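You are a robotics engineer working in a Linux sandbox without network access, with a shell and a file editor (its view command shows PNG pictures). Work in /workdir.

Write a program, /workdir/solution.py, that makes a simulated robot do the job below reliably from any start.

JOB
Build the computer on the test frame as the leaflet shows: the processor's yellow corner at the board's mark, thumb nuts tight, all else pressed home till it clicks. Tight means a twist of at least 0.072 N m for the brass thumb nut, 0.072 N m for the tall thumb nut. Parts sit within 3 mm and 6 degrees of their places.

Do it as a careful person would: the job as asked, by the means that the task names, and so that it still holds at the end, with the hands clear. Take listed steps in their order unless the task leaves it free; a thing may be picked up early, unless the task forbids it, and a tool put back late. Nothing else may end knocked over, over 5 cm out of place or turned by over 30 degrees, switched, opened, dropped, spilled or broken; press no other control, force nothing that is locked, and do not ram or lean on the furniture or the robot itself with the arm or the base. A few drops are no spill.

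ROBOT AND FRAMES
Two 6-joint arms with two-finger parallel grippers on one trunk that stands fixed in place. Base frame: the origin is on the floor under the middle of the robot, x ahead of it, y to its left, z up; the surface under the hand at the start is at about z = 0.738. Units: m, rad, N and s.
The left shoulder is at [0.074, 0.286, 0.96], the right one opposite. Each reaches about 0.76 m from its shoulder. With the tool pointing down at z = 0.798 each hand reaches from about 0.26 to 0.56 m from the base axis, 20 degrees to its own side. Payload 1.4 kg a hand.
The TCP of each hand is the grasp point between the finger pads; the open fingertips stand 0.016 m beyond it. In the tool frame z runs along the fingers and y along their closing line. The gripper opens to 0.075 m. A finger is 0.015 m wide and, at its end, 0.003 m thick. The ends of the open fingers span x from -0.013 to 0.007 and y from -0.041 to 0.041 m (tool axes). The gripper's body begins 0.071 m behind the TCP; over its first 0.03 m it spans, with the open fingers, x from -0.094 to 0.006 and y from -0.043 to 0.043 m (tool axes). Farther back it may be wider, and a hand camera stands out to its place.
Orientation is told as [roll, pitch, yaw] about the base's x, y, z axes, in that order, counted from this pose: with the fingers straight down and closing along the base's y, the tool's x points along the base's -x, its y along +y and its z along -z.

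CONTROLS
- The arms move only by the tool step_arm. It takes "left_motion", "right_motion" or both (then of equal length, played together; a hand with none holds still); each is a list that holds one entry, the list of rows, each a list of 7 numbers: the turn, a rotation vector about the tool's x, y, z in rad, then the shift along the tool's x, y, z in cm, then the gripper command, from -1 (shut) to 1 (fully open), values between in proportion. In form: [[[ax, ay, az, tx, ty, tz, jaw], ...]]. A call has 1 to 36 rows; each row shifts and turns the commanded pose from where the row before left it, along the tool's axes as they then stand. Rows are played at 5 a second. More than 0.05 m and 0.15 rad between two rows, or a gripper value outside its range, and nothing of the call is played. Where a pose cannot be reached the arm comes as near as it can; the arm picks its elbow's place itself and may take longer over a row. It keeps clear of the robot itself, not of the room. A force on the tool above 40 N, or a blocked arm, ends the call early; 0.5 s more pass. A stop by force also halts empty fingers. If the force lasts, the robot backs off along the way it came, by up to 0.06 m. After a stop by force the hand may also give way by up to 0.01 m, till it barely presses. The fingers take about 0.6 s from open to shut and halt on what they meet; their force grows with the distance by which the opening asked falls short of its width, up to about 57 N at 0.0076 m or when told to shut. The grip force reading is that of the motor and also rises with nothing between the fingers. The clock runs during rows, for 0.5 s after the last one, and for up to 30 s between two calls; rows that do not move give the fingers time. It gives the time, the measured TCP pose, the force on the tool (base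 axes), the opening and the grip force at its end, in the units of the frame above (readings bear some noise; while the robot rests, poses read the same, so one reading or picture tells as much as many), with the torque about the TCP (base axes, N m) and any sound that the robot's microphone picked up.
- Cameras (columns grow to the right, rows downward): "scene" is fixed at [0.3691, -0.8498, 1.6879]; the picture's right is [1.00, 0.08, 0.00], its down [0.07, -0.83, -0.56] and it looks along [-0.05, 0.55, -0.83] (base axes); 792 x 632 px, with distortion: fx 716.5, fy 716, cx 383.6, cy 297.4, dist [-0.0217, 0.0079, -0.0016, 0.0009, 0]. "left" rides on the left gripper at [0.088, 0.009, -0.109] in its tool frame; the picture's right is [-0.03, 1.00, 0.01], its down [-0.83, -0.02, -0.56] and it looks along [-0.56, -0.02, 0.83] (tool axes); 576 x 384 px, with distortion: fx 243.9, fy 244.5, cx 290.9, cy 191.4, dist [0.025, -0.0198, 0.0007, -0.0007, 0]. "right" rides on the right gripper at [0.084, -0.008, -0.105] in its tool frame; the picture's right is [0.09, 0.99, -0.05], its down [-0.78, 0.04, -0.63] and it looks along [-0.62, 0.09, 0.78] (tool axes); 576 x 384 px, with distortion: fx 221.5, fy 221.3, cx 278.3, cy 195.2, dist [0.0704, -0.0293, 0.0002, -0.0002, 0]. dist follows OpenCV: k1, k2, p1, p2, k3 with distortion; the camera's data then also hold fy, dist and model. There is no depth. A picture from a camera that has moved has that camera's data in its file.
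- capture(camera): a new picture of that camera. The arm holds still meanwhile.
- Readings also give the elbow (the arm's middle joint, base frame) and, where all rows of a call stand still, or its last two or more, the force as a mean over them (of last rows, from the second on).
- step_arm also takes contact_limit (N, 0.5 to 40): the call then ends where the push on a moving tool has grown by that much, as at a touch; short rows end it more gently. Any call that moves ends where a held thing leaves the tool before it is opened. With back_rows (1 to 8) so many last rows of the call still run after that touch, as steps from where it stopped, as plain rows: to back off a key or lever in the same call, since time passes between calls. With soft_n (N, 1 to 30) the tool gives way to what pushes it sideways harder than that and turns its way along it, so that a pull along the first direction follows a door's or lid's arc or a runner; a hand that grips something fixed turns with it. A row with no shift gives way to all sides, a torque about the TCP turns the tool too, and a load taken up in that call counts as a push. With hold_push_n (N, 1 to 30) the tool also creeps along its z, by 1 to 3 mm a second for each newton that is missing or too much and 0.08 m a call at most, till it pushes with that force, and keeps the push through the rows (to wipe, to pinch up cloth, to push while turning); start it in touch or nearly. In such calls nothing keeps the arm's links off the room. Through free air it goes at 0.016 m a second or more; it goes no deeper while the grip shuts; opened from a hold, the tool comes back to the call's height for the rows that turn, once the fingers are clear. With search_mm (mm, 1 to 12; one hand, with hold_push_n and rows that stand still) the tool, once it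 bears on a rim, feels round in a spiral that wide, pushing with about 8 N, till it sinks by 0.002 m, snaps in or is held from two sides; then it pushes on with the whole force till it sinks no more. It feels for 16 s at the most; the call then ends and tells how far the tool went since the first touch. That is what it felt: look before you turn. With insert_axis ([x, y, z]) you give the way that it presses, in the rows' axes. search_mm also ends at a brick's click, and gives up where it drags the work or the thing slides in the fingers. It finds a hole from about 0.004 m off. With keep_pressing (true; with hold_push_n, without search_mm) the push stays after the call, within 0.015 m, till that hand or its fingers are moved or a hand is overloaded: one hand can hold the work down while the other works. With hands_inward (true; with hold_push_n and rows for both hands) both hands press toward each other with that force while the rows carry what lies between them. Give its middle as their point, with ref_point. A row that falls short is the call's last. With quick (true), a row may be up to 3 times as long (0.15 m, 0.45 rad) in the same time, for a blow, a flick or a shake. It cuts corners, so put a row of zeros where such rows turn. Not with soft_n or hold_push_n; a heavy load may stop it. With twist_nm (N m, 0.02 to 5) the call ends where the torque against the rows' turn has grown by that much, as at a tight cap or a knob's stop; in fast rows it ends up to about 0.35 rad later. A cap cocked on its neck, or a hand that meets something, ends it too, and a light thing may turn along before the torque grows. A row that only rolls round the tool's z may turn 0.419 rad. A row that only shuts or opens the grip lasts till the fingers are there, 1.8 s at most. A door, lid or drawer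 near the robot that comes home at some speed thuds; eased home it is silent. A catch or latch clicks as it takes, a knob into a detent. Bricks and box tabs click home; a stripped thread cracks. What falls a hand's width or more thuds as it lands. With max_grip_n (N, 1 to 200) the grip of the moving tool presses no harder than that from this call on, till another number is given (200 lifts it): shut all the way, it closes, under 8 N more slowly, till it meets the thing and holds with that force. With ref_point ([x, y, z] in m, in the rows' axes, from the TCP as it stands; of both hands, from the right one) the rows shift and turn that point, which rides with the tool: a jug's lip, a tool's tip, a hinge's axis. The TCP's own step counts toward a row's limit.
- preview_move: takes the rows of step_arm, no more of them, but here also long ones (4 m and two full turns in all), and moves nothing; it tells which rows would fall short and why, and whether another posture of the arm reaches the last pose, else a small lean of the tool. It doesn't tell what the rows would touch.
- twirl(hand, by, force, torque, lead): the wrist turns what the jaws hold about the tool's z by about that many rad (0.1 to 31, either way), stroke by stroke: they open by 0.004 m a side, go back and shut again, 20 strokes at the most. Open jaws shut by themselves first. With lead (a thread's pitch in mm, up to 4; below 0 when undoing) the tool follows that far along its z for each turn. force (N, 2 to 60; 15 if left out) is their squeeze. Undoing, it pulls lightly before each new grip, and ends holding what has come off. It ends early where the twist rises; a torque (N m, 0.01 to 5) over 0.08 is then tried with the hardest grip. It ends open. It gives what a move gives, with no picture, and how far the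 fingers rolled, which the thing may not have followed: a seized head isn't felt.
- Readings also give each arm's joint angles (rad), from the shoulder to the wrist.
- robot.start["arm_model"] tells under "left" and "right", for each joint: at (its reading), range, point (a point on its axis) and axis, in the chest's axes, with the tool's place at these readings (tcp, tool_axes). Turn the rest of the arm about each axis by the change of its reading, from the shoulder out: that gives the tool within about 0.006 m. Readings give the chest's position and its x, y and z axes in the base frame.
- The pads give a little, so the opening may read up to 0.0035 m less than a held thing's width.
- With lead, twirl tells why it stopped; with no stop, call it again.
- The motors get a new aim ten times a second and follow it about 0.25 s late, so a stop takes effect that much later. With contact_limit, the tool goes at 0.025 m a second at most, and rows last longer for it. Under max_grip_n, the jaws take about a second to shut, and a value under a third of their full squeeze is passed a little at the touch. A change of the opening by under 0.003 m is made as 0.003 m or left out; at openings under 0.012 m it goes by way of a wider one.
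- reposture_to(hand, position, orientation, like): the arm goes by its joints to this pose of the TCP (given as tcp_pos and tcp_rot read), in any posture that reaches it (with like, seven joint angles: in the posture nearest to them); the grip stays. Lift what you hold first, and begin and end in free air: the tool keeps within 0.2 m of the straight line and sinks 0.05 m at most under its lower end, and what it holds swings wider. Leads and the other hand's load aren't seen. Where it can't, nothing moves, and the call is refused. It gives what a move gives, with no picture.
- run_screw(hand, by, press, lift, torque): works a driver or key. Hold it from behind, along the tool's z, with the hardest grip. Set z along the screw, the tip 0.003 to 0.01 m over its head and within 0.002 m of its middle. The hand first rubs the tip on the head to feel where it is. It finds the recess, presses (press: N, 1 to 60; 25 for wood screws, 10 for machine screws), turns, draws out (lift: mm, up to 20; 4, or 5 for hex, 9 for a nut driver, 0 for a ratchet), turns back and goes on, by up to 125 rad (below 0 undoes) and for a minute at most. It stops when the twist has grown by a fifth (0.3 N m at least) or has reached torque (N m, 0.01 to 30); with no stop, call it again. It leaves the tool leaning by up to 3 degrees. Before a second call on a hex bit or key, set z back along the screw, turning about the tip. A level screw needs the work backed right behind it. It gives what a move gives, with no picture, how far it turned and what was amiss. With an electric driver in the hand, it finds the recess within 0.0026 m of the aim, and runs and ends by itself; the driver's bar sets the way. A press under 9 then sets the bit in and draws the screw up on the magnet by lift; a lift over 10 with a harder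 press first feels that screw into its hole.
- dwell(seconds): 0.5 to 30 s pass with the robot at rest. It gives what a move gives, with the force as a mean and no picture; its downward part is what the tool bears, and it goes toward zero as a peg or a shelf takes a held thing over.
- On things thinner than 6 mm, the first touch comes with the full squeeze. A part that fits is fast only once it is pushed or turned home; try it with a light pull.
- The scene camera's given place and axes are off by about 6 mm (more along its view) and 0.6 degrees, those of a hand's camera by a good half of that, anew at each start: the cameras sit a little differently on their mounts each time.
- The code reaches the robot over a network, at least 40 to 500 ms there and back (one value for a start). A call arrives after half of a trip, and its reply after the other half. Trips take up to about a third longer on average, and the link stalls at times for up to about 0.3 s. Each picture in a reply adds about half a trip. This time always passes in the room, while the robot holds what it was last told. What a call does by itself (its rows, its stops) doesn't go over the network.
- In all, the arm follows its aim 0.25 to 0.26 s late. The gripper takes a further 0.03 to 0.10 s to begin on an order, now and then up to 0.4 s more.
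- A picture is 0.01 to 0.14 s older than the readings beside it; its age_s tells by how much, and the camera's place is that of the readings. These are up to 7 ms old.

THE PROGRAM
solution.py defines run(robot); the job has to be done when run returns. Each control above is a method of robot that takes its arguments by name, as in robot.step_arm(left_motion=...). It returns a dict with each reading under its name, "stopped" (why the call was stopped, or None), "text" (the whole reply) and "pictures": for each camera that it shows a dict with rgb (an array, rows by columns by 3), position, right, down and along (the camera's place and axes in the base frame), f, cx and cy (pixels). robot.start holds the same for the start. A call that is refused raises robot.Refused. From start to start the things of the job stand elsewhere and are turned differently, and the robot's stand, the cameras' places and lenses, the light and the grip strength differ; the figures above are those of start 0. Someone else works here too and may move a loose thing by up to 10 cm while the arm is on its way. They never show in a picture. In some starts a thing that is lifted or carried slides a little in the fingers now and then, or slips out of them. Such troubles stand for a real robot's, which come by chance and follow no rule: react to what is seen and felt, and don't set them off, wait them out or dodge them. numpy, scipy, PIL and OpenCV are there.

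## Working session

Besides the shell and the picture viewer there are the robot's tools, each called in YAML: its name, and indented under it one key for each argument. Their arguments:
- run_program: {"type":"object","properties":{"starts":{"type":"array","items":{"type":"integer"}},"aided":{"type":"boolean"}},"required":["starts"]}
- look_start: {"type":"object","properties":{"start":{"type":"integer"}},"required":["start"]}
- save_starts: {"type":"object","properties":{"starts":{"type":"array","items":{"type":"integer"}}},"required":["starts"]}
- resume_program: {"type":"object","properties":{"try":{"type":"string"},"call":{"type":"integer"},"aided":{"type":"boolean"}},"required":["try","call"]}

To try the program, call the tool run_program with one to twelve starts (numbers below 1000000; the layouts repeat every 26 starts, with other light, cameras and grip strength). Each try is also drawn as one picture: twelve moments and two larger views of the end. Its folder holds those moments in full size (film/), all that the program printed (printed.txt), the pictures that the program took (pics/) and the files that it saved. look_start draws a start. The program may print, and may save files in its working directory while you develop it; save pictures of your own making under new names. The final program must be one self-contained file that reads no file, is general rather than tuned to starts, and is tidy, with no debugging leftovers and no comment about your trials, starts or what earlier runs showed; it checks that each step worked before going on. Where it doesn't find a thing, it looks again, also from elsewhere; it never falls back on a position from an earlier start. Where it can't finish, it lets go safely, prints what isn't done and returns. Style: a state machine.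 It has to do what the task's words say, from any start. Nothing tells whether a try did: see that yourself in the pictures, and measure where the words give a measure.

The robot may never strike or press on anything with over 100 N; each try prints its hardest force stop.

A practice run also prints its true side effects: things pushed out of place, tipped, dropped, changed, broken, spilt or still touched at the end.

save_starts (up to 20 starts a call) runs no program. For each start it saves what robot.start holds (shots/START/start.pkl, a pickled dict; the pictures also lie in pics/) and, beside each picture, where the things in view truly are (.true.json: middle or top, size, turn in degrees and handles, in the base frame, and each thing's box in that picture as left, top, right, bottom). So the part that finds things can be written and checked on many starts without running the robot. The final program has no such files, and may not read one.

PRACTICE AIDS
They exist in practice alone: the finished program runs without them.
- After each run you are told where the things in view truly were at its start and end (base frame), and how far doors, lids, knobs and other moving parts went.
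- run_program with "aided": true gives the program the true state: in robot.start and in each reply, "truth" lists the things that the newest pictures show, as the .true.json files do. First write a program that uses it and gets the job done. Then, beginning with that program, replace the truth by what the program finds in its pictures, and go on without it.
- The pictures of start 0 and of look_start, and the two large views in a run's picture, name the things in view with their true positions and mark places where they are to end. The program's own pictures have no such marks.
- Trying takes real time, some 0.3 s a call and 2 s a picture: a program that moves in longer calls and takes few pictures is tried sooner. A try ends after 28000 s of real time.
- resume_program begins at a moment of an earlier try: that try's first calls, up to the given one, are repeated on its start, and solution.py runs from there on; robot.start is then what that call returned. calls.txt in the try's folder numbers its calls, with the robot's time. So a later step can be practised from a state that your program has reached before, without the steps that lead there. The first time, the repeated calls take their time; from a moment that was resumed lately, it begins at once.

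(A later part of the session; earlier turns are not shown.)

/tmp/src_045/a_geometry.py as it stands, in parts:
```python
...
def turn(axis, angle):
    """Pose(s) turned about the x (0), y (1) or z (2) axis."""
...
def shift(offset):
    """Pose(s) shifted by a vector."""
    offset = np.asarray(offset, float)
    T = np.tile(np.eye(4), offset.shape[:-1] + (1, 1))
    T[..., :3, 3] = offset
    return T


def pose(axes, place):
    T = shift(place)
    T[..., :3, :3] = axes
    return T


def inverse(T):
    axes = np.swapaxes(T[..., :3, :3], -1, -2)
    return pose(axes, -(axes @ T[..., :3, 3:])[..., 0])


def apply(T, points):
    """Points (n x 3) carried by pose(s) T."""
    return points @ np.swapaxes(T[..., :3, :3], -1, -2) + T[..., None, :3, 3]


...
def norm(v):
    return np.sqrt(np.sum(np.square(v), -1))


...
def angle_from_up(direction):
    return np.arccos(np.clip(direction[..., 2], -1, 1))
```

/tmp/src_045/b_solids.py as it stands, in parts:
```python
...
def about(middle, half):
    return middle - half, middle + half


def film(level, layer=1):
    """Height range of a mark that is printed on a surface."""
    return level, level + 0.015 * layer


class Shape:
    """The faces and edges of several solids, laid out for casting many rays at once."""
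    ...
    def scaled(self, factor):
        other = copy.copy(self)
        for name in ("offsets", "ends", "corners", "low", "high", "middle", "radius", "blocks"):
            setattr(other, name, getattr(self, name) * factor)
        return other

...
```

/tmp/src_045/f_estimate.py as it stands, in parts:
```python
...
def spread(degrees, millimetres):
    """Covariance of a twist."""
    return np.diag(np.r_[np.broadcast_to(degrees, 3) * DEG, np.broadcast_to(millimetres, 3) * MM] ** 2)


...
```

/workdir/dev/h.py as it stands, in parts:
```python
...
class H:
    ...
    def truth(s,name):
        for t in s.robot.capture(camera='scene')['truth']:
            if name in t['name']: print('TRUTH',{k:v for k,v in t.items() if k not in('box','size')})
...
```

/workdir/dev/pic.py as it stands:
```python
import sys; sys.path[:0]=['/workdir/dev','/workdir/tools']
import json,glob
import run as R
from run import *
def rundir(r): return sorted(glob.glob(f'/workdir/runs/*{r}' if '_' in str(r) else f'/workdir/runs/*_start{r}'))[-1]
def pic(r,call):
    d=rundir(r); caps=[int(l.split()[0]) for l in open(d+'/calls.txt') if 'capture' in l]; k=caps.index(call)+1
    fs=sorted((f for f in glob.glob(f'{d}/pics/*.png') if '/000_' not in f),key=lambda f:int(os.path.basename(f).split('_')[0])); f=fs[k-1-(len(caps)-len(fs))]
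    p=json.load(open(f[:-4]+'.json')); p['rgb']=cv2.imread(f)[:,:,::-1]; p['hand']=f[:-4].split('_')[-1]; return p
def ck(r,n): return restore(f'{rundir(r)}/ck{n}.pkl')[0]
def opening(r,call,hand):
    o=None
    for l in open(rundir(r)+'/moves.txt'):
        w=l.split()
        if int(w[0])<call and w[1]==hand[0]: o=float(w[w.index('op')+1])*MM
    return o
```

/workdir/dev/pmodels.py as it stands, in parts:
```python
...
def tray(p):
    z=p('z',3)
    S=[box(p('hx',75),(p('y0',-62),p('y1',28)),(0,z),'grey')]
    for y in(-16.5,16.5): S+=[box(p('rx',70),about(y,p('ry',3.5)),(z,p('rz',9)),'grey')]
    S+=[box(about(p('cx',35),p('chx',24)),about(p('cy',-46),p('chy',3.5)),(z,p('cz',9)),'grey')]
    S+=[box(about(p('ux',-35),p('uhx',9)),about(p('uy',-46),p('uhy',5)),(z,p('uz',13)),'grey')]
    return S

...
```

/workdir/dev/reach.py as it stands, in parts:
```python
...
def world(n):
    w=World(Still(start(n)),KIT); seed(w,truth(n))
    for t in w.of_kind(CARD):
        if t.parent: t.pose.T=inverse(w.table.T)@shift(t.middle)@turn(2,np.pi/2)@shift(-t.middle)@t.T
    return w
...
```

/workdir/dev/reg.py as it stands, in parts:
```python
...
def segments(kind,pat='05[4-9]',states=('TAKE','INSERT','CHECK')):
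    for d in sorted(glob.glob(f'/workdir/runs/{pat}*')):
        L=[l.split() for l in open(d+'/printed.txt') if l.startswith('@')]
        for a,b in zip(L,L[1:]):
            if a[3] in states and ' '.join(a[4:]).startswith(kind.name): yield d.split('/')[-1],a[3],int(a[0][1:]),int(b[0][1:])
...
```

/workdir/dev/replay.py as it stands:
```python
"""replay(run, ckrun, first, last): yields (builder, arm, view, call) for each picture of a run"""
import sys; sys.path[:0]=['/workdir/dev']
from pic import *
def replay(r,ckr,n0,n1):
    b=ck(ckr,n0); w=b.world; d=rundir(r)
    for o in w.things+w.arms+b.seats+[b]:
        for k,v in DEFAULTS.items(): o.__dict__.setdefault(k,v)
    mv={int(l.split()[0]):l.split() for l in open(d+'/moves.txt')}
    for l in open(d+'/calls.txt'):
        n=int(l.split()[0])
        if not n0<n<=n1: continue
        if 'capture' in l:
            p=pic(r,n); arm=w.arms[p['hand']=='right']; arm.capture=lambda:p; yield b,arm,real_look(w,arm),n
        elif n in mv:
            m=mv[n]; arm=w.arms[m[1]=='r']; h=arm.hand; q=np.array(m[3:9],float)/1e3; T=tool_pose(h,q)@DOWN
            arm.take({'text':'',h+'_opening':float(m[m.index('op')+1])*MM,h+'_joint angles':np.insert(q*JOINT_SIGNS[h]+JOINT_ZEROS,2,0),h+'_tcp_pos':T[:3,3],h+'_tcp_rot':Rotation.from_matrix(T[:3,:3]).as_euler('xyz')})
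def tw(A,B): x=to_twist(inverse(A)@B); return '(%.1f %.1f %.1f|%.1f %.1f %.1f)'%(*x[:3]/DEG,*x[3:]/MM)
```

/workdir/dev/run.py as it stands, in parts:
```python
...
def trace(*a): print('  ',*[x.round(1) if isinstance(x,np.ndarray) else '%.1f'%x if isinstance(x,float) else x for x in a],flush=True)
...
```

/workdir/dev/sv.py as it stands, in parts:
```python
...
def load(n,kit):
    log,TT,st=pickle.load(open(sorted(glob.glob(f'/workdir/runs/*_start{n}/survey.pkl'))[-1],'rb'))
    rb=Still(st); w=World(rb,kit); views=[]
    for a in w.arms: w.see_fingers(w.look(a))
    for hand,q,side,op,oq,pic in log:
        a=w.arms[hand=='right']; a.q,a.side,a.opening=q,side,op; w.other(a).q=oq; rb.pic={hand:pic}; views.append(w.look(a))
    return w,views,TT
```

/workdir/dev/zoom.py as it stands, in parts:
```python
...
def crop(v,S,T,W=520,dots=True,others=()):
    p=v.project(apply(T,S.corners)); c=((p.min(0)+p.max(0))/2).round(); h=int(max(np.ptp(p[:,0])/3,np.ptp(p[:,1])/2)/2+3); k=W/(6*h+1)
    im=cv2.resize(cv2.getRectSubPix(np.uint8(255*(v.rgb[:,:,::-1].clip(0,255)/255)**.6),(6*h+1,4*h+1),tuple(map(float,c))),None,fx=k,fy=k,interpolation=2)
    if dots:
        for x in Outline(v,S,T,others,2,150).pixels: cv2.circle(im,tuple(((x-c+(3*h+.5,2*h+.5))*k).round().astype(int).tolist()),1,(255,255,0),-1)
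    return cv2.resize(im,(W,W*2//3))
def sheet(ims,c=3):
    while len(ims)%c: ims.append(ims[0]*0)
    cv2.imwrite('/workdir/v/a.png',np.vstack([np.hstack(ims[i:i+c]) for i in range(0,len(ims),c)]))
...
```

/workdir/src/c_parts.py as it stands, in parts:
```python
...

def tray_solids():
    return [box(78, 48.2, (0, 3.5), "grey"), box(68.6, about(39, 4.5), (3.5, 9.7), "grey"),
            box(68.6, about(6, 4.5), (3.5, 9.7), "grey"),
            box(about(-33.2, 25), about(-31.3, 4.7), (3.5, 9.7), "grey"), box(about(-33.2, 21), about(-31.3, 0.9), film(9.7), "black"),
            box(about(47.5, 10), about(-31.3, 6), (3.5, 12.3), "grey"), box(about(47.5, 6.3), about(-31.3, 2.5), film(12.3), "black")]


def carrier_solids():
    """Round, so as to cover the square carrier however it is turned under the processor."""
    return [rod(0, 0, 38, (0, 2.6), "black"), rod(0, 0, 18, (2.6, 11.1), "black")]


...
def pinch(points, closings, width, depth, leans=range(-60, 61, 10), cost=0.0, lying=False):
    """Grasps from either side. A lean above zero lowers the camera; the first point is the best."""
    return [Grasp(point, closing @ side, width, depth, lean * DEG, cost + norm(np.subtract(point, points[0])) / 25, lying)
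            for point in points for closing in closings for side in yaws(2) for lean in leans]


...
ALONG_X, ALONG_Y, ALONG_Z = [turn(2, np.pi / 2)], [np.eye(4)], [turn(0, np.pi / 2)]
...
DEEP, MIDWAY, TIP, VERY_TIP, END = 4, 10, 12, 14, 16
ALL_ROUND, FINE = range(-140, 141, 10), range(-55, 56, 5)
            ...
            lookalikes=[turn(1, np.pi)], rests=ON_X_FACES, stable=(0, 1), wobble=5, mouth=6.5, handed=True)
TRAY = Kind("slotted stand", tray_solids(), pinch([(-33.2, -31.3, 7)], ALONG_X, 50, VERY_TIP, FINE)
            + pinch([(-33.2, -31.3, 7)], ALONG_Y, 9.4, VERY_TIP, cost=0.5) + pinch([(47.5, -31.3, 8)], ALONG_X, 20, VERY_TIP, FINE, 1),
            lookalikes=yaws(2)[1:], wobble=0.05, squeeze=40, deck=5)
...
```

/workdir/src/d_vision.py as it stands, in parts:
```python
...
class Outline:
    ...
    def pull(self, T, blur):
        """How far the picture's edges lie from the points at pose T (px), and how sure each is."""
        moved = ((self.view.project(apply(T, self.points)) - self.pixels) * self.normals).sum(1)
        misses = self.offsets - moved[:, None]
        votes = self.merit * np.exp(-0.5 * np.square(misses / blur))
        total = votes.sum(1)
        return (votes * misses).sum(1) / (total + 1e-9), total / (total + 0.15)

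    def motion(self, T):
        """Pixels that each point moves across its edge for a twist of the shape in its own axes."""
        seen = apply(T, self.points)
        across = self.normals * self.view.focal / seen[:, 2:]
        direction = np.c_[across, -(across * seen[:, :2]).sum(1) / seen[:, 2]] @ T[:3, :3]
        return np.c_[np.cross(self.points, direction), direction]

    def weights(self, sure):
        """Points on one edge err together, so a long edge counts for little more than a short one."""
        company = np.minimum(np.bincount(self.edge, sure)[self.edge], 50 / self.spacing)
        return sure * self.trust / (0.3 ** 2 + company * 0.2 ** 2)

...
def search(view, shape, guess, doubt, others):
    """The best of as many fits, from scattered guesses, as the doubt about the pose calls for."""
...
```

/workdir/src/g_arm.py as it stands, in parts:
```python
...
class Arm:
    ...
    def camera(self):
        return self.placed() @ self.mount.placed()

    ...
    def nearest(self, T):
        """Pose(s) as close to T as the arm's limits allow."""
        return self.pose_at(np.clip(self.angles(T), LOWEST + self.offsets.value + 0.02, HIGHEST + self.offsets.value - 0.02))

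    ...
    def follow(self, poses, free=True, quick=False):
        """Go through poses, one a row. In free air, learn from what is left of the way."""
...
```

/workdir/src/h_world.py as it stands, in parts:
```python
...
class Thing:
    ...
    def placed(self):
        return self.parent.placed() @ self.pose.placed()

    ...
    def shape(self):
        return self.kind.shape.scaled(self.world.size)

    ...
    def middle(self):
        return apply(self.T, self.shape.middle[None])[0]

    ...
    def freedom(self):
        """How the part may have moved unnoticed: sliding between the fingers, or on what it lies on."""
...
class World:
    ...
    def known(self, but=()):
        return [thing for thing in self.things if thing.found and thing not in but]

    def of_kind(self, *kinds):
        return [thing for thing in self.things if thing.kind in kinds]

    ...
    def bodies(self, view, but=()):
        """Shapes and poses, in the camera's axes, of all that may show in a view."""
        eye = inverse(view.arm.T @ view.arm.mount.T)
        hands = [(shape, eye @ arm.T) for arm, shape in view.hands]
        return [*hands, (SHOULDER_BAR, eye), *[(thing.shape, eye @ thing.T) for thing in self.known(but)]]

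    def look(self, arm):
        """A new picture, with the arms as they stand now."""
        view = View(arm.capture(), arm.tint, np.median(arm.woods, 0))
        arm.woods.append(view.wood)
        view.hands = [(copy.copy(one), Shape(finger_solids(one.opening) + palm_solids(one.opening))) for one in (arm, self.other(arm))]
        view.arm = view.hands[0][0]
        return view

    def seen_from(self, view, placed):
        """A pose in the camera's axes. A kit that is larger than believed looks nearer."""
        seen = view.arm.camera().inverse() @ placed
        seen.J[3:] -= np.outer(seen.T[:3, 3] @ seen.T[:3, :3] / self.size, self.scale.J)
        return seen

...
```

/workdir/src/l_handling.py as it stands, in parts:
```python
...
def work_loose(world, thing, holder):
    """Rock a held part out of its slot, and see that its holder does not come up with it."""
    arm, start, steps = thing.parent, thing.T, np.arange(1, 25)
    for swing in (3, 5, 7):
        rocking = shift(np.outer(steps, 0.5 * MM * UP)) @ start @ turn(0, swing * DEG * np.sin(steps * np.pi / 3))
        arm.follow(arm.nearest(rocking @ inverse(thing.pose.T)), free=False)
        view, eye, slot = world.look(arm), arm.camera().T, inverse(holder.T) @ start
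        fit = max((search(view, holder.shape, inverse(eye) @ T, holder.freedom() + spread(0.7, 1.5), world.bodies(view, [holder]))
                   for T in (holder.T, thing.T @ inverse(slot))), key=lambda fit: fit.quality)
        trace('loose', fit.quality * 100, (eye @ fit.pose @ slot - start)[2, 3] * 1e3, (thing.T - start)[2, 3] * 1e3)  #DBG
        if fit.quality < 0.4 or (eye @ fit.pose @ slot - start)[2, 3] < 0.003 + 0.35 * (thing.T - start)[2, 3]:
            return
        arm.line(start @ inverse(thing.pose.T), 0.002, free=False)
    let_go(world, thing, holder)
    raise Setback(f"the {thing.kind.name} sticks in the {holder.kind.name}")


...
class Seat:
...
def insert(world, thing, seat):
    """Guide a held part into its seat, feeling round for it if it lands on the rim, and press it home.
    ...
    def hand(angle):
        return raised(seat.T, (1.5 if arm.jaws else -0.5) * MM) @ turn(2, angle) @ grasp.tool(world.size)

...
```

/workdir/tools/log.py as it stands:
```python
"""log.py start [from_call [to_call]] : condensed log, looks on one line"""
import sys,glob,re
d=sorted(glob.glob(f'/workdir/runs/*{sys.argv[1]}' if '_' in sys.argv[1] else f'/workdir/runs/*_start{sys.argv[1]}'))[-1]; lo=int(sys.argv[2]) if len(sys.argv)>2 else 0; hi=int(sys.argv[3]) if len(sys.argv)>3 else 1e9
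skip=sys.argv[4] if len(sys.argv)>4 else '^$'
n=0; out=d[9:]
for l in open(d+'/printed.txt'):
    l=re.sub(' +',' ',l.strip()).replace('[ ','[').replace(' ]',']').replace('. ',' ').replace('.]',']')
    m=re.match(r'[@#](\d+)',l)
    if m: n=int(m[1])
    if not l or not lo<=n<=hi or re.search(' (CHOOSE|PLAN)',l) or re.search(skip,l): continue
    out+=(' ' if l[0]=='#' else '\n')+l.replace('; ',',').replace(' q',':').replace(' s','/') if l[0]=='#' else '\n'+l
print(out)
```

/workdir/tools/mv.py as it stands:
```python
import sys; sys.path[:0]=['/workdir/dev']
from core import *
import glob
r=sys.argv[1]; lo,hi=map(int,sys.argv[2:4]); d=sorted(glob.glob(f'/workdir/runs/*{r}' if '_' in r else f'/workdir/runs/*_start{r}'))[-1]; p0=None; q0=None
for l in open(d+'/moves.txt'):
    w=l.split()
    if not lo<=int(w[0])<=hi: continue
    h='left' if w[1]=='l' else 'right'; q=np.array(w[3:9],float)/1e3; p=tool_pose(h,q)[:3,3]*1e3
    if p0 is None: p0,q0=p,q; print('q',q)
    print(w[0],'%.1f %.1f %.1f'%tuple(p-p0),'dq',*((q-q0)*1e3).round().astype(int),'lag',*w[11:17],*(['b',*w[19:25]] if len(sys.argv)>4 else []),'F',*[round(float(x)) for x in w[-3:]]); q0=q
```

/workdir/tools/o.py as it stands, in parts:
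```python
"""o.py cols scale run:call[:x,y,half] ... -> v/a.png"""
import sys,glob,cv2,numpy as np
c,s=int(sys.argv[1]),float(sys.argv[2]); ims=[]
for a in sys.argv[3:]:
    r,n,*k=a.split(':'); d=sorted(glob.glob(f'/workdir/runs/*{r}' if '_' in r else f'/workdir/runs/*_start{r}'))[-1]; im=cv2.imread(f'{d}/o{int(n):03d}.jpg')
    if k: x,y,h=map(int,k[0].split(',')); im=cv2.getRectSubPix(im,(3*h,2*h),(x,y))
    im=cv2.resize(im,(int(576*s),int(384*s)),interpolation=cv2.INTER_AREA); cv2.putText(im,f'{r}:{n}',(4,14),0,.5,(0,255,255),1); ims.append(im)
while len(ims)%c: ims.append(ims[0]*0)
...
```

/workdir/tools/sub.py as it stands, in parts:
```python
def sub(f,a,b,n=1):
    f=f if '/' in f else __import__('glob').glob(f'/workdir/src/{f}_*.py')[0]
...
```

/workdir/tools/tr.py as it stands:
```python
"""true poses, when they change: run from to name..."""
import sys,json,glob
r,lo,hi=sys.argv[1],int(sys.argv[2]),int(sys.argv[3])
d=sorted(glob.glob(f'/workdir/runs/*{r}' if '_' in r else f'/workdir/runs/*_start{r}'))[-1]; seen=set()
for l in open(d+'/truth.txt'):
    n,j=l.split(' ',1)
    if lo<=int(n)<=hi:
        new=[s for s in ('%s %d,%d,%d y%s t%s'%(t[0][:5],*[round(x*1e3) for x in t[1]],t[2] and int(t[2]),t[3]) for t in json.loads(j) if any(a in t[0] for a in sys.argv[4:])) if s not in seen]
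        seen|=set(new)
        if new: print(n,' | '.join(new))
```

```bash
cd /workdir && cat > tools/vs.py <<'EOF'
"""free fits of things against the truth: run ck0 n1 name..."""
import sys; sys.path[:0]=['/workdir/dev']
from replay import *
r=sys.argv[1]; TR={int(l.split(' ',1)[0]):json.loads(l.split(' ',1)[1]) for l in open(rundir(r)+'/truth.txt')}
for b,arm,v,n in replay(r,r,int(sys.argv[2]),int(sys.argv[3])):
    w=b.world
    for t in w.known():
        if not any(a in t.kind.name for a in sys.argv[4:]): continue
        s=w.seen_from(v,t.placed()); f=search(v,t.shape,s.T,spread(3,8),w.bodies(v,[t]))
        if f.length<15: continue
        T=v.arm.camera().T@f.pose; m=apply(T,t.shape.middle[None])[0]*1e3; tr=[np.array(x[1])*1e3 for x in TR[n] if t.kind.name in x[0]]
        print(n,arm.hand[0],t.kind.name[:5],'q%.2f'%f.quality,'fit',m.round(),'tilt %.1f'%(angle_from_up(T[:3,2])/DEG),'belief',(t.middle*1e3).round(),'true',min(tr,key=lambda x:norm(x-m)) if tr else '')
EOF
python3 tools/vs.py 331 319 328 slot mem;python3 tools/vs.py 331 342 347 mainb; python3 tools/vs.py 331 375 391 slot mem
```

```text
321 r slott q0.63 fit [ 589. -225.  760.] tilt 4.7 belief [ 585. -226.  747.] true 
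321 r memor q0.77 fit [ 626. -234.  759.] tilt 2.7 belief [ 620. -236.  759.] true [ 607. -248.  762.]
321 r memor q0.73 fit [ 595. -226.  757.] tilt 2.5 belief [ 589. -226.  759.] true [ 576. -237.  762.]
324 r slott q0.70 fit [ 589. -223.  760.] tilt 1.3 belief [ 585. -226.  747.] true 
324 r memor q0.78 fit [ 625. -233.  759.] tilt 3.1 belief [ 620. -236.  759.] true [ 607. -248.  762.]
324 r memor q0.69 fit [ 594. -227.  752.] tilt 2.4 belief [ 589. -226.  759.] true [ 576. -237.  762.]
328 r slott q0.68 fit [ 586. -226.  744.] tilt 3.1 belief [ 585. -226.  747.] true 
328 r memor q0.81 fit [ 626. -234.  758.] tilt 2.9 belief [ 620. -236.  759.] true [ 607. -248.  762.]
328 r memor q0.73 fit [ 595. -226.  762.] tilt 5.2 belief [ 589. -226.  759.] true [ 576. -237.  762.]
344 r mainb q0.62 fit [522.  66. 786.] tilt 0.4 belief [530.  62. 781.] true [517.  53. 782.]
347 r mainb q0.65 fit [523.  66. 783.] tilt 0.4 belief [530.  62. 781.] true [517.  53. 782.]
377 r slott q0.75 fit [ 575. -218.  758.] tilt 0.6 belief [ 572. -221.  745.] true 
377 r memor q0.83 fit [ 609. -229.  766.] tilt 1.9 belief [ 612. -228.  758.] true [ 602. -249.  762.]
382 r slott q0.77 fit [ 577. -219.  757.] tilt 0.5 belief [ 572. -221.  745.] true 
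382 r memor q0.76 fit [ 612. -231.  767.] tilt 3.0 belief [ 612. -228.  758.] true [ 602. -249.  762.]
384 r slott q0.77 fit [ 576. -218.  756.] tilt 0.4 belief [ 572. -221.  745.] true 
384 r memor q0.82 fit [ 611. -229.  759.] tilt 1.2 belief [ 612. -228.  758.] true [ 602. -249.  762.]
391 r slott q0.77 fit [ 578. -219.  756.] tilt 0.3 belief [ 572. -221.  745.] true 
391 r memor q0.72 fit [ 613. -230.  760.] tilt 2.6 belief [ 612. -228.  758.] true [ 602. -249.  762.]
```

```bash
cd /workdir && cat > /tmp/a.py <<'EOF'
import sys; sys.path[:0]=['/workdir/dev']
from zoom import *
ims=[]
for r,n0,ns in (('331',375,(384,)),('331',403,(409,)),('327',378,(387,))):
  for b,arm,v,n in replay(r,r,n0,max(ns)):
    if n in ns:
        w=b.world; t=b.tray; s=w.seen_from(v,t.placed()); f=search(v,t.shape,s.T,spread(3,8),w.bodies(v,[t])); T=v.arm.camera().T@f.pose
        print(n,f.quality,(T[2,3]-w.level)*1e3,v.arm.camera().T[2,3]-w.level,w.size); ims.append(crop(v,t.shape,f.pose,W=600,others=w.bodies(v,[t])))
sheet(ims,2)
EOF
python3 /tmp/a.py;  python3 tools/log.py 327 378 436 | cut -c1-200 | head -12
```

```text
384 0.7713499380623144 11.220825136170397 0.16081105067101054 0.9746703367554594
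409 0.7477520674891799 4.33884920173222 0.19414692246089338 0.9746703535475123
387 0.7239786646658428 2.952329543443155 0.14069758168686985 0.9891703156390521
runs/059_start327 #378 r/lott:76/3
@378 t585 real633 TAKE memory module 8.2 R-45[0,0,25]=L35[45,0,25]= #381 r/lott:66/59,mainb:65/3,netwo -,memor:67/4 #383 r/lott:70/43,memor:58/1
take: the memory module lies otherwise than was thought #387 r/lott:74/57,memor:40/39
@387 t608 real648 TAKE memory module 8.0 R-45[0,0,25]=L35[45,0,25]= #390 r/lott:69/74,mainb:66/11,netwo -,memor:60/4 #395 r/lott:72/51,memor:64/0 #400 r/lott:71/15,memor:55/5 #407 r memor:74/99
loose 70.7 3.1 -0.3
loose 71.5 3.4 0.6
loose 71.4 3.5 0.6
take: the memory module sticks in the slotted stand
@419 t661 real704 RECOVER memory module #424 r mainb:73/8 #426 r/lott NO:34/375 #429 r/lott:59/239
@429 t684 real717 FIND memory module
found [622 -162 765] up [-0 0.1 1] w0.42 c276 #435 r/lott:71/24,memor:41/141
@435 t699 real730 TAKE memory module 7.7 R-45[0,0,25]=L35[45,0,25]=
```

View /workdir/v/a.png

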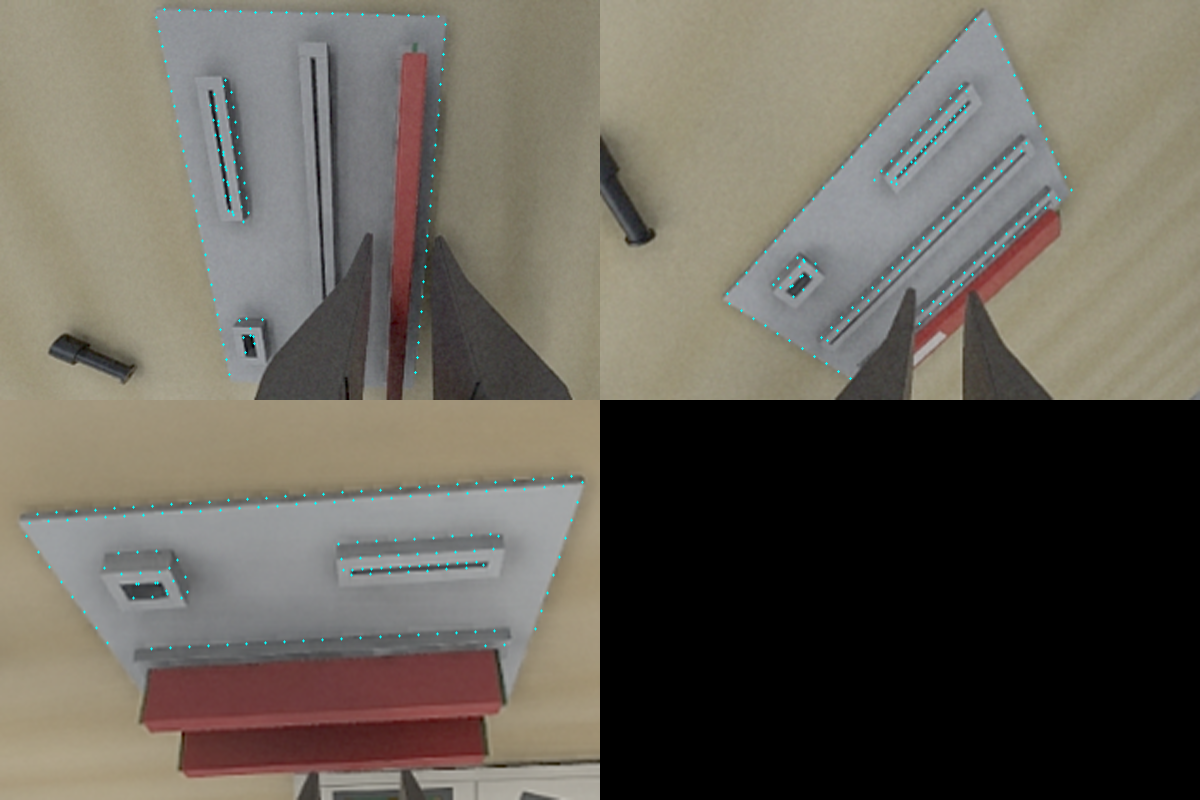

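```bash
cd /workdir && python3 - <<'EOF'
import glob,json,collections
names=collections.Counter()
for f in glob.glob('shots/*/pics/*.true.json')+glob.glob('shots/*/*.true.json'):
    j=json.load(open(f)); j=j if isinstance(j,list) else j.get('things',j)
    for t in j: names[t['name']]+=1
print(names)
EOF
cat > /tmp/a.py <<'EOF'
import sys; sys.path[:0]=['/workdir/dev']
from reg import *
for kind in (STICK,MEMORY):
  done=set()
  for r,st,n0,n1 in segments(kind,'05[5-9]',('TAKE',)):
    if r in done: continue
    out=[]
    for b,arm,v,n in replay(r,r,n0,n1):
        w=b.world; t=b.tray
        if not t.found: break
        s=w.seen_from(v,t.placed()); f=search(v,t.shape,s.T,spread(1,8),w.bodies(v,[t])); C=v.arm.camera().T; T=C@f.pose
        if f.quality>.6: out.append('%.1f'%(100*(T[2,3]-w.level)/(C[2,3]-w.level)))
        if len(out)==3: break
    if out: done.add(r); print(kind.name[:4],r[-3:],int(r[-3:])%26,'%.3f'%w.size,*out,end=' || ')
  print()
EOF
python3 /tmp/a.py
```

```text
Counter({'brass thumb nut': 348, 'tall thumb nut': 174, 'memory module': 174, 'test frame': 87, 'mainboard': 87, 'processor': 87, 'heat sink': 87, 'storage module': 87, 'cooling fan': 87, 'fan guard': 87, 'network card': 87})
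boot 274 14 0.939 1.2 -0.2 1.6 || boot 283 23 1.001 2.9 2.8 3.7 || boot 314 2 0.987 2.3 2.4 2.1 || boot 319 7 0.941 2.6 1.8 2.5 || boot 320 8 0.969 2.8 2.8 2.6 || boot 319 7 0.941 2.1 2.4 2.5 || boot 322 10 0.949 0.0 0.6 1.7 || boot 324 12 0.926 1.2 1.3 3.2 || boot 325 13 0.953 0.6 0.9 1.6 || boot 327 15 0.989 1.2 2.1 0.4 || boot 328 16 0.927 1.7 0.7 2.1 || boot 329 17 0.955 0.5 0.7 2.1 || boot 330 18 0.997 2.2 2.4 2.2 || boot 331 19 0.974 0.9 0.5 0.5 || boot 333 21 0.979 2.6 2.9 2.3 || 
memo 274 14 0.939 2.6 1.8 0.7 || memo 283 23 1.001 2.3 3.3 2.8 || memo 314 2 0.987 1.9 0.7 0.1 || memo 319 7 0.941 3.2 5.1 4.6 || memo 320 8 0.970 2.6 || memo 319 7 0.941 3.1 -0.2 0.2 || memo 322 10 0.949 2.2 3.7 2.3 || memo 324 12 0.926 2.4 1.6 2.0 || memo 325 13 0.954 2.2 1.8 -2.8 || memo 327 15 0.989 5.1 6.1 || memo 328 16 0.927 2.8 2.8 2.9 || memo 329 17 0.953 5.0 7.7 6.1 || memo 330 18 0.997 0.4 0.8 3.8 || memo 331 19 0.974 6.7 8.1 -0.9 || memo 333 21 0.979 2.4 2.3 2.1 || 
```

```bash
cd /workdir && cat > /tmp/a.py <<'EOF'
import sys; sys.path[:0]=['/workdir/dev']
from reg import *
C=[]
for kind,sts in ((STICK,('TAKE',)),(MEMORY,('TAKE',)),(TRAY,('SLIDE',))):
  for r,st,n0,n1 in segments(kind,'05[569]',sts):
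    for b,arm,v,n in replay(r,r,n0,n1):
        w=b.world; t=b.tray
        if not t.found: break
        s=w.seen_from(v,t.placed()); o=w.bodies(v,[t]); f=search(v,t.shape,s.T,spread(1,8),o); E=v.arm.camera().T
        if f.quality>.6: del v.hands,v.arm; C.append((v,f.pose,o,w.size,E,w.level))
        break
print(len(C)); pickle.dump(C,open('data/trayviews.pkl','wb'))
EOF
python3 /tmp/a.py; cat > /tmp/b.py <<'EOF'
import sys; sys.path[:0]=['/workdir/dev']
from reg import *
C=pickle.load(open('data/trayviews.pkl','rb'))
def model(p):
    L,y0,y1,t,ml,ya,yb,mw,mh,cx,cy,cl,cw,ux,uy,ul,uw,uh=p
    return Shape([box(L,(y0,y1),(0,t),"grey"),*[box(ml,about(y,mw),(t,mh),"grey") for y in (ya,yb)],*[box(ml-2.5,about(y,.9),film(mh),"black") for y in (ya,yb)],
      box(about(cx,cl),about(cy,cw),(t,mh),"grey"),box(about(cx,21),about(cy,.9),film(mh),"black"),box(about(ux,ul),about(uy,uw),(t,uh),"grey"),box(about(ux,6.3),about(uy,2.5),film(uh),"black")])
p=np.array([78,-48.2,48.2,3.5,68.6,39,6,4.5,9.7,-33.2,-31.3,25,4.7,47.5,-31.3,10,6,12.3])*1.015; p[1]-=1; p[2]+=2
poses=[c[1] for c in C]
for it in range(6):
    S=model(p); dE=np.array([(model(p+.01*e).ends-S.ends)/.01 for e in np.eye(len(p))]); H=np.eye(len(p))*.3; g=np.zeros(len(p)); st=[]
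    for i,(v,_,o,size,E,level) in enumerate(C):
        f=Fit(v,S.scaled(size),poses[i],spread(1,5),o,(6,3,2) if it<3 else (3,2)); poses[i]=T=f.pose; O=f.outline; W=E@T
        st.append((f.quality,100*(W[2,3]-level)/(E[2,3]-level),angle_from_up(W[:3,2])/DEG))
        miss,sure=O.pull(T,1.2); M=O.motion(T); a=O.along[None,:,None]; dP=(dE[:,O.edge,0]*(1-a)+dE[:,O.edge,1]*a)*size
        A=np.c_[M,np.einsum('pnk,nk->np',dP,M[:,3:])]; wt=O.weights(sure); h=(A.T*wt)@A; gg=(A.T*wt)@miss
        for k,e,sd in ((5,level-W[2,3],.0015),(0,-W[2,1],.005),(1,W[2,0],.005)): h[k,k]+=1/sd**2; gg[k]+=e/sd**2
        K=np.linalg.solve(h[:6,:6]+np.eye(6),h[:6,6:]); H+=h[6:,6:]-h[6:,:6]@K; g+=gg[6:]-K.T@gg[:6]
    print(np.mean(st,0).round(3),np.std(st,0).round(2)); p=p+np.linalg.solve(H,g)
print(p.round(1),np.sqrt(np.diag(np.linalg.inv(H))).round(1))
EOF
python3 /tmp/b.py
```

```text
73
[0.694 0.047 1.31 ] [0.07 1.38 0.62]
[0.707 0.563 0.891] [0.07 1.25 0.81]
[0.711 0.398 0.729] [0.07 1.14 0.79]
[0.713 0.252 0.681] [0.06 1.07 0.74]
[0.713 0.222 0.655] [0.06 1.06 0.75]
[0.712 0.21  0.647] [0.06 1.05 0.77]
[ 79.7 -49.2  50.6   3.4  69.5  38.9   5.6   4.8  10.2 -34.9 -31.4  24.9   4.8  50.  -31.4  10.4   6.9  12.6] [0.1 0.7 0.7 0.  0.1 0.7 0.7 0.  0.  0.1 0.7 0.1 0.  0.1 0.7 0.  0.  0. ]
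```

```bash
cd /workdir && cat > /tmp/p.py <<'EOF'
import sys,re; sys.path.insert(0,'tools')
from sub import sub
s=open('src/c_parts.py').read()
a=s.index('def tray_solids():'); b=s.index('def carrier_solids')
s=s[:a]+'''def tray_solids():
    solids = [box(79.8, 49.9, (0, 3.4), "grey"),
              box(about(50, 10.4), about(-32.1, 6.9), (3.4, 12.6), "grey"), box(about(50, 6.3), about(-32.1, 2.5), film(12.6), "black")]
    for x, y, half, slit in ((0, 38.2, 69.5, 67), (0, 4.9, 69.5, 67), (-35, -32.1, 24.9, 21)):
        solids += [box(about(x, half), about(y, 4.8), (3.4, 10.2), "grey"), box(about(x, slit), about(y, 0.9), film(10.2), "black")]
    return solids


'''+s[b:]
open('src/c_parts.py','w').write(s)
sub('c','''pinch([(-33.2, -31.3, 7)], ALONG_X, 50, VERY_TIP, FINE)
            + pinch([(-33.2, -31.3, 7)], ALONG_Y, 9.4, VERY_TIP, cost=0.5) + pinch([(47.5, -31.3, 8)], ALONG_X, 20, VERY_TIP, FINE, 1),''',
'''pinch([(-35, -32.1, 7)], ALONG_X, 49.8, VERY_TIP, FINE)
            + pinch([(-35, -32.1, 7)], ALONG_Y, 9.6, VERY_TIP, cost=0.5) + pinch([(50, -32.1, 8)], ALONG_X, 20.8, VERY_TIP, FINE, 1),''')
sub('l','''    arm, start, steps = thing.parent, thing.T, np.arange(1, 25)
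    for swing in (3, 5, 7):
        rocking = shift(np.outer(steps, 0.5 * MM * UP)) @ start @ turn(0, swing * DEG * np.sin(steps * np.pi / 3))
        arm.follow(arm.nearest(rocking @ inverse(thing.pose.T)), free=False)
        view, eye, slot = world.look(arm), arm.camera().T, inverse(holder.T) @ start
        fit = max((search(view, holder.shape, inverse(eye) @ T, holder.freedom() + spread(0.7, 1.5), world.bodies(view, [holder]))
                   for T in (holder.T, thing.T @ inverse(slot))), key=lambda fit: fit.quality)
        trace('loose', fit.quality * 100, (eye @ fit.pose @ slot - start)[2, 3] * 1e3, (thing.T - start)[2, 3] * 1e3)  #DBG
        if fit.quality < 0.4 or (eye @ fit.pose @ slot - start)[2, 3] < 0.003 + 0.35 * (thing.T - start)[2, 3]:
            return
''','''    def slot_height():
        view, eye = world.look(arm), arm.camera().T
        fit = max((search(view, holder.shape, inverse(eye) @ T, holder.freedom() + spread(0.7, 1.5), world.bodies(view, [holder]))
                   for T in (holder.T, thing.T @ inverse(slot))), key=lambda fit: fit.quality)
        trace('loose', fit.quality * 100, (eye @ fit.pose @ slot - start)[2, 3] * 1e3, (thing.T - start)[2, 3] * 1e3)  #DBG
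        return (eye @ fit.pose @ slot if fit.quality > 0.4 else start)[2, 3]

    arm, start, steps = thing.parent, thing.T, np.arange(1, 25)
    slot = inverse(holder.T) @ start
    at_rest = slot_height()
    for swing in (3, 5, 7):
        rocking = shift(np.outer(steps, 0.5 * MM * UP)) @ start @ turn(0, swing * DEG * np.sin(steps * np.pi / 3))
        arm.follow(arm.nearest(rocking @ inverse(thing.pose.T)), free=False)
        if slot_height() - at_rest < 0.003 + 0.35 * (thing.T - start)[2, 3]:
            return
''')
EOF
python3 /tmp/p.py; cat src/k_finding.py | sed -n '1,167p' | grep -nE "TRAY|39|47\.5|31\.3" ; grep -nE "47\.5|31\.3|33\.2" src/*; python3 tools/tr.py 327 325 450 memory stick;  python3 tools/log.py 327 338 378 | cut -c1-220; python3 tools/mv.py 327 401 416
```

```text
34:    holders, all_rests = world.of_kind(TRAY, CARRIER), range(len(kind.rests))
127:    lodge(world, world.of_kind(TRAY)[0])
328 memor 636,-142,761 y78 t0 | memor 669,-149,761 y78 t3 | yello 604,-157,766 y75 t0
334 yello 605,-157,766 y75 t1
336 yello 604,-161,774 y75 t1
338 yello 605,-161,803 y75 t1
340 yello 348,145,785 y-179 t3
350 yello 352,127,744 y-179 t90
373 memor 636,-143,761 y78 t0 | memor 669,-149,761 y78 t4
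378 memor 611,-149,761 y80 t0 | memor 644,-155,761 y80 t3
407 memor 614,-149,761 y80 t3 | memor 646,-154,761 y80 t3
409 memor 607,-148,761 y80 t2 | memor 639,-154,761 y80 t3
412 memor 605,-147,761 y80 t1 | memor 637,-154,761 y80 t3
415 memor 604,-146,761 y79 t1 | memor 636,-153,761 y79 t3
424 memor 601,-146,761 y80 t3 | memor 635,-153,761 y80 t3
runs/059_start327 #338 r boot:62/8
held [0.7 -0.1 1.3] cinf
@338 t513 real571 SET_DOWN boot stick #340 r mainb:70/6,boot:71/12 #350 r boot NO:29/32
set_down: the boot stick did not stay where it was set down
@350 t530 real588 RECOVER boot stick #355 r mainb:74/4 #357 r/lott:62/33
@357 t543 real596 FIND boot stick
found [344 124 748] up [-0 -1 -0] w0.82 cinf
slide R 30.0 50.0 [0 17 -29.4] 13.3 8.2 1.1
@361 t556 real610 SLIDE slotted stand #363 r mainb -,netwo:54/3,slott:73/12 #368 r/lott:73/11 #370 r/lott:75/12 #373 r/lott:74/18 #378 r/lott:76/3
@378 t585 real633 TAKE memory module 8.2 R-45[0,0,25]=L35[45,0,25]=
q [ 0.008  1.206 -0.533 -0.969  0.813 -1.817]
401 0.0 0.0 0.0 dq 0 0 0 0 0 0 lag 7 6 14 -2 1 -14 F 7 -1 0
402 0.9 -0.3 -1.9 dq 0 3 1 -7 -3 -10 lag 11 39 -3 22 -17 -7 F -7 0 5
403 -0.3 0.2 -2.2 dq 1 -1 2 3 -1 5 lag 9 46 -7 26 -17 5 F -6 0 2
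404 0.8 -0.3 -2.2 dq -1 5 -10 6 1 -2 lag 10 45 3 22 -20 -3 F 1 -2 5
405 1.2 -0.8 -0.4 dq -2 -3 4 -7 7 2 lag 6 18 4 16 -15 -3 F 5 0 3
406 -0.1 -0.6 -0.9 dq 0 0 2 4 2 2 lag 6 19 2 13 -17 -4 F 3 0 3
408 -5.9 -1.6 -1.0 dq -2 -10 15 27 2 -2 lag 7 23 -16 17 -2 -8 F -12 1 5
410 -6.2 0.7 -2.0 dq 3 10 -12 6 8 0 lag 3 39 -3 -33 -23 0 F -10 -1 6
411 -7.7 -0.3 -1.1 dq 0 -10 7 12 -12 2 lag 0 23 -8 -3 3 -10 F -11 1 4
413 -8.1 1.8 -2.3 dq 0 13 -5 -9 26 -2 lag 3 36 -6 -35 -25 -7 F -14 -1 7
414 -8.6 -0.0 -0.9 dq 1 -24 27 -11 -29 0 lag -4 34 -31 19 5 -8 F -10 1 3
416 -8.1 2.6 -1.5 dq -1 28 -32 12 39 2 lag 3 33 -1 -36 -34 -2 F 2 -1 4
```

```bash
cd /workdir && python3 tools/o.py 3 0.8 059_start327:381:576,300,250 059_start327:383:576,300,250 059_start327:387:576,300,250 059_start327:395:576,300,250 059_start327:400:576,300,250 059_start327:407:576,300,250; python3 - <<'EOF'
import sys; sys.path[:0]=['/workdir/dev']
from pic import *
for n in (361,378,387,419):
    b=ck('327',n); w=b.world
    print(n,[(t.parent and t.parent.kind.name[:4],(apply(inverse(b.tray.T),t.T[None,:3,3])[0]*1e3).round(),(inverse(b.tray.T)@t.T)[:3,2].round(2),round(t.certainty)) if t.found else None for t in w.of_kind(MEMORY)])
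EOF
grep -n "missing" runs/059_start327/printed.txt; sed -n '20,135p' src/k_finding.py
```

```text
361 [('slot', array([-16.,   8.,   2.]), array([-0.01, -0.  ,  1.  ]), 170), ('slot', array([18.,  7.,  2.]), array([ 0., -0.,  1.]), 4)]
378 [('slot', array([-16.,   8.,   2.]), array([-0.01, -0.  ,  1.  ]), 170), ('slot', array([18.,  7.,  2.]), array([ 0., -0.,  1.]), 4)]
387 [('slot', array([-15.,   6.,   3.]), array([-0.01, -0.02,  1.  ]), 382), ('slot', array([17.,  7.,  2.]), array([ 0.  , -0.01,  1.  ]), 4)]
419 [('slot', array([-9., -3.,  3.]), array([-0.23,  0.01,  0.97]), 402), ('slot', array([18.,  7.,  3.]), array([ 0.  , -0.01,  1.  ]), 4)]
2:   scale 0.989 missing []


def spot(world, view, things, strayed):
    """The likeliest sightings of parts of one kind. One that has strayed may lie in any way, off its holder,
    or askew on top of other things."""
    def resting(level, rests, bases):
        open_pixels = view.uncovered(world.bodies(view, bases))
        ground = view.wooden(view.features) | (open_pixels > view.uncovered(world.bodies(view)))
        return likely_poses(view, view.arm.camera().T, kind, world.size, rests, level, open_pixels, ground)

    kind, count = things[0].kind, len(things) + 1
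    for thing in things:
        if thing.hint is not None and apply(thing.hint, thing.shape.corners)[:, 2].min() > world.level + 0.015:
            yield Sighting(world, view, kind, thing.hint, 8)
    holders, all_rests = world.of_kind(TRAY, CARRIER), range(len(kind.rests))
    for perch, rests in ({kind.perch: range(kind.usual_rests)} | ({0.0: all_rests} if strayed else {})).items():
        for rest in itertools.islice(resting(world.level + perch * world.size, rests, holders), count * len(rests)):
            yield Sighting(world, view, kind, rest, kind.wobble)
    for base in (one for one in world.known() if strayed and one.kind.deck and one.shape.radius > kind.shape.radius):
        poses = resting(base.T[2, 3] + base.kind.deck * world.size, all_rests, [base])
        above = (rest for rest in poses if (abs(apply(inverse(base.T) @ rest, kind.shape.middle[None])) < base.shape.high)[0, :2].all())
        for rest in itertools.islice(above, len(all_rests)):
            yield Sighting(world, view, kind, rest, 10)


def strongest_group(world, sightings):
    """The sightings that agree on the likeliest pose, the best first; their weight; and those of other places."""
    places, extents = np.array([s.place for s in sightings]), np.array([s.extent.ravel() for s in sightings])
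    doubts = np.array([np.trace(world.belief.covariance(world.seen_from(s.view, world.belief.certain(s.rest)).J)[3:, 3:])
                       for s in sightings])
    together = norm(places[:, None] - places) < 0.008 + 2 * np.sqrt(doubts[:, None] + doubts)
    alike = together & (norm(extents[:, None] - extents) < 0.5 * norm(extents)) & (abs(places[:, None, 2] - places[:, 2]) < 0.003)
    weights = alike @ np.array([sighting.score ** 2 for sighting in sightings])
    group = sorted(itertools.compress(sightings, alike[weights.argmax()]), key=lambda sighting: -sighting.score)
    return group, np.sqrt(weights.max()), list(itertools.compress(sightings, ~together[weights.argmax()]))


def adopt(world, thing, group):
    """Take a group of sightings for a thing. Yields views with fits that agree on the thing's axes."""
    thing.attach(world.table, world.table.placed() @ (inverse(world.table.T) @ group[0].rest))
    tilt = thing.wobble = group[0].wobble
    thing.pose.loosen(thing.play(shift(thing.middle), (tilt, tilt, 20), (60, 60, 0.4 + tilt / 5)))
    thing.evidence[:] = 0
    labels = (thing.lookalikes[:, None] @ thing.kind.turns).reshape(-1, 4, 4)
    for sighting in group:
        view, angles = sighting.view, norm(to_twist(inverse(thing.T) @ sighting.rest @ labels)[:, :3])
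        fit = Fit(view, thing.shape, sighting.fit.pose @ labels[angles.argmin()], thing.play(shift(thing.middle), 2, 4),
                  world.bodies(view, [thing]))
        if angles.min() < 0.4 and fit.quality > 0.35:
            yield view, thing, fit


def confirm(world, thing, views):
    """Settle which way round a newly found thing lies. Returns views with fits that bear it out; none if most deny it."""
    for settled in (False, True):
        seen, denials = [], 0
        for view in views:
            doubt, others = thing.play(shift(thing.middle), 1.5, 3), world.bodies(view, [thing])
            fit = Fit(view, thing.shape, inverse(view.arm.camera().T) @ thing.T, doubt, others)
            if fit.length > 15 and fit.quality > 0.4:
                seen.append((view, thing, fit if settled else world.tell_apart(view, thing, fit, doubt, others)))
            denials += fit.length > 40 and fit.quality < 0.25
    return seen if len(seen) > denials else []


def sightings_of(world, views, things, strayed=False):
    return [sighting for view in views for sighting in spot(world, view, things, strayed) if sighting.score > 0.1]


def whereabouts(world, views, kind):
    """Roughly where pictures most surely show a part of some kind. None if they show none."""
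    sightings = sightings_of(world, views, world.of_kind(kind))
    group, weight, _ = strongest_group(world, sightings) if sightings else ([], 0, [])
    return group[0].place if weight > 0.2 else None


def discover(world, views, wanted, strayed=False, near=None):
    """Look in pictures for those of some things that are missing, and learn the arms' errors on the way."""
    def measure():
        for view, thing, fit in fits:
            seen = world.seen_from(view, thing.placed())
            fit.resize(thing.shape)
            J, miss, information = world.reading(seen, fit)
            yield J, miss, blunted(information, play(seen.T, np.eye(4), 0.2, 1))

    missing = {kind: [thing for thing in wanted if thing.kind is kind and not thing.parent] for kind in KIT}
    spotted = {kind: [one for one in sightings_of(world, views, things, strayed) if near is None or norm(one.place - near) < 0.13]
               for kind, things in missing.items() if things}
    fits, found = [], []
    for kind, sightings in spotted.items():
        for thing in missing[kind]:
            group, weight, sightings = strongest_group(world, sightings) if sightings else ([], 0, [])
            thing.weight = weight  #DBG
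            if weight > 0.2:
                found.append(thing)
                fits += adopt(world, thing, group)
        kind.next = strongest_group(world, sightings)[1] if sightings else 0  #DBG
    world.belief.adjust(measure)
    fits = []
    for thing in found:
        confirmed = confirm(world, thing, views)
        fits += confirmed
        thing.parent = thing.parent if confirmed else None
    world.belief.P = world.belief.adjust(measure)
    for thing in found:
        if thing.kind is PROCESSOR and thing.parent and thing.T[2, 3] > world.level + 0.006:
            world.of_kind(CARRIER)[0].attach(world.table, thing.placed() @ world.sized((0, 0, -11.2)))
    lodge(world, world.of_kind(TRAY)[0])


def lodge(world, tray):
    """Parts that stand on the slotted stand move with it. One in its outer slot tells which way round it is."""
    for thing in world.of_kind(MEMORY, STICK):
        if tray.found and thing.parent is world.table and angle_from_up(thing.T[:3, 2]) < 0.3:
            place = (inverse(tray.T) @ thing.T)[:3, 3]
            if (abs(place[:2]) < tray.shape.high[:2]).all():
```

View /workdir/v/a.png

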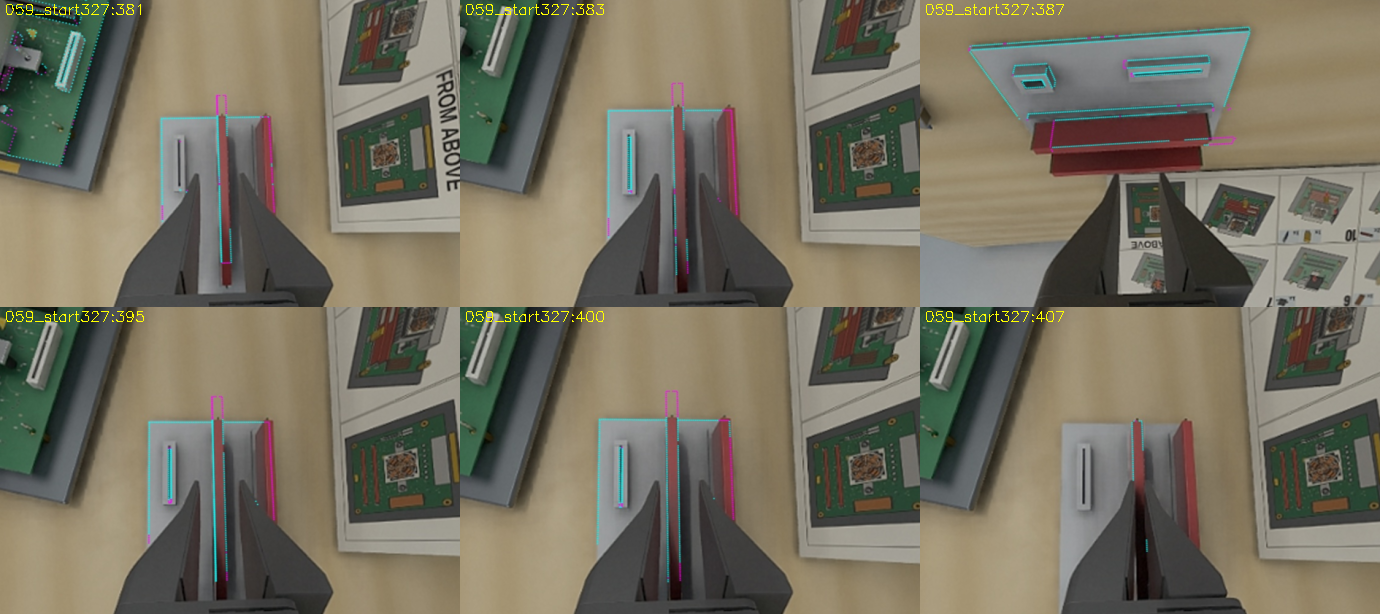

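```bash
cd /workdir && sed -n '136,145p' src/k_finding.py; grep -n "lodge" src/*; sed -n '/^class UnknownPose/,/^class Belief/p' src/f_estimate.py | head -40
```

```text
                thing.attach(tray, covariance=spread((1.5, 0.1, 1), (2, 2, 0.1)), seated=True)
                if thing.kind is MEMORY and abs(place[1]) > 0.031:
                    tray.relabel(tray.lookalikes[int(place[1] < 0)])
                    tray.evidence[1] = -300


class Chart:
    """Map of the table top: how far each place is from its edge, and from anything large that is not a part."""

    CELL, CORNER, SHAPE = 0.01, np.array([-0.2, -1.1]), (160, 220)
src/k_finding.py:127:    lodge(world, world.of_kind(TRAY)[0])
src/k_finding.py:130:def lodge(world, tray):
class UnknownPose(Unknown):
    def __init__(self, belief, T, covariance):
        super().__init__(belief, np.zeros(6), 0.0)
        self.T = T
        self.loosen(covariance)

    def correct(self, change):
        self.T = self.T @ from_twist(change)

    def placed(self):
        return Placed(self.T, self.J)

    def assign(self, placed, covariance):
        self.T = placed.T
        self.derive(placed.J)
        self.loosen(covariance)


class Belief:
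```

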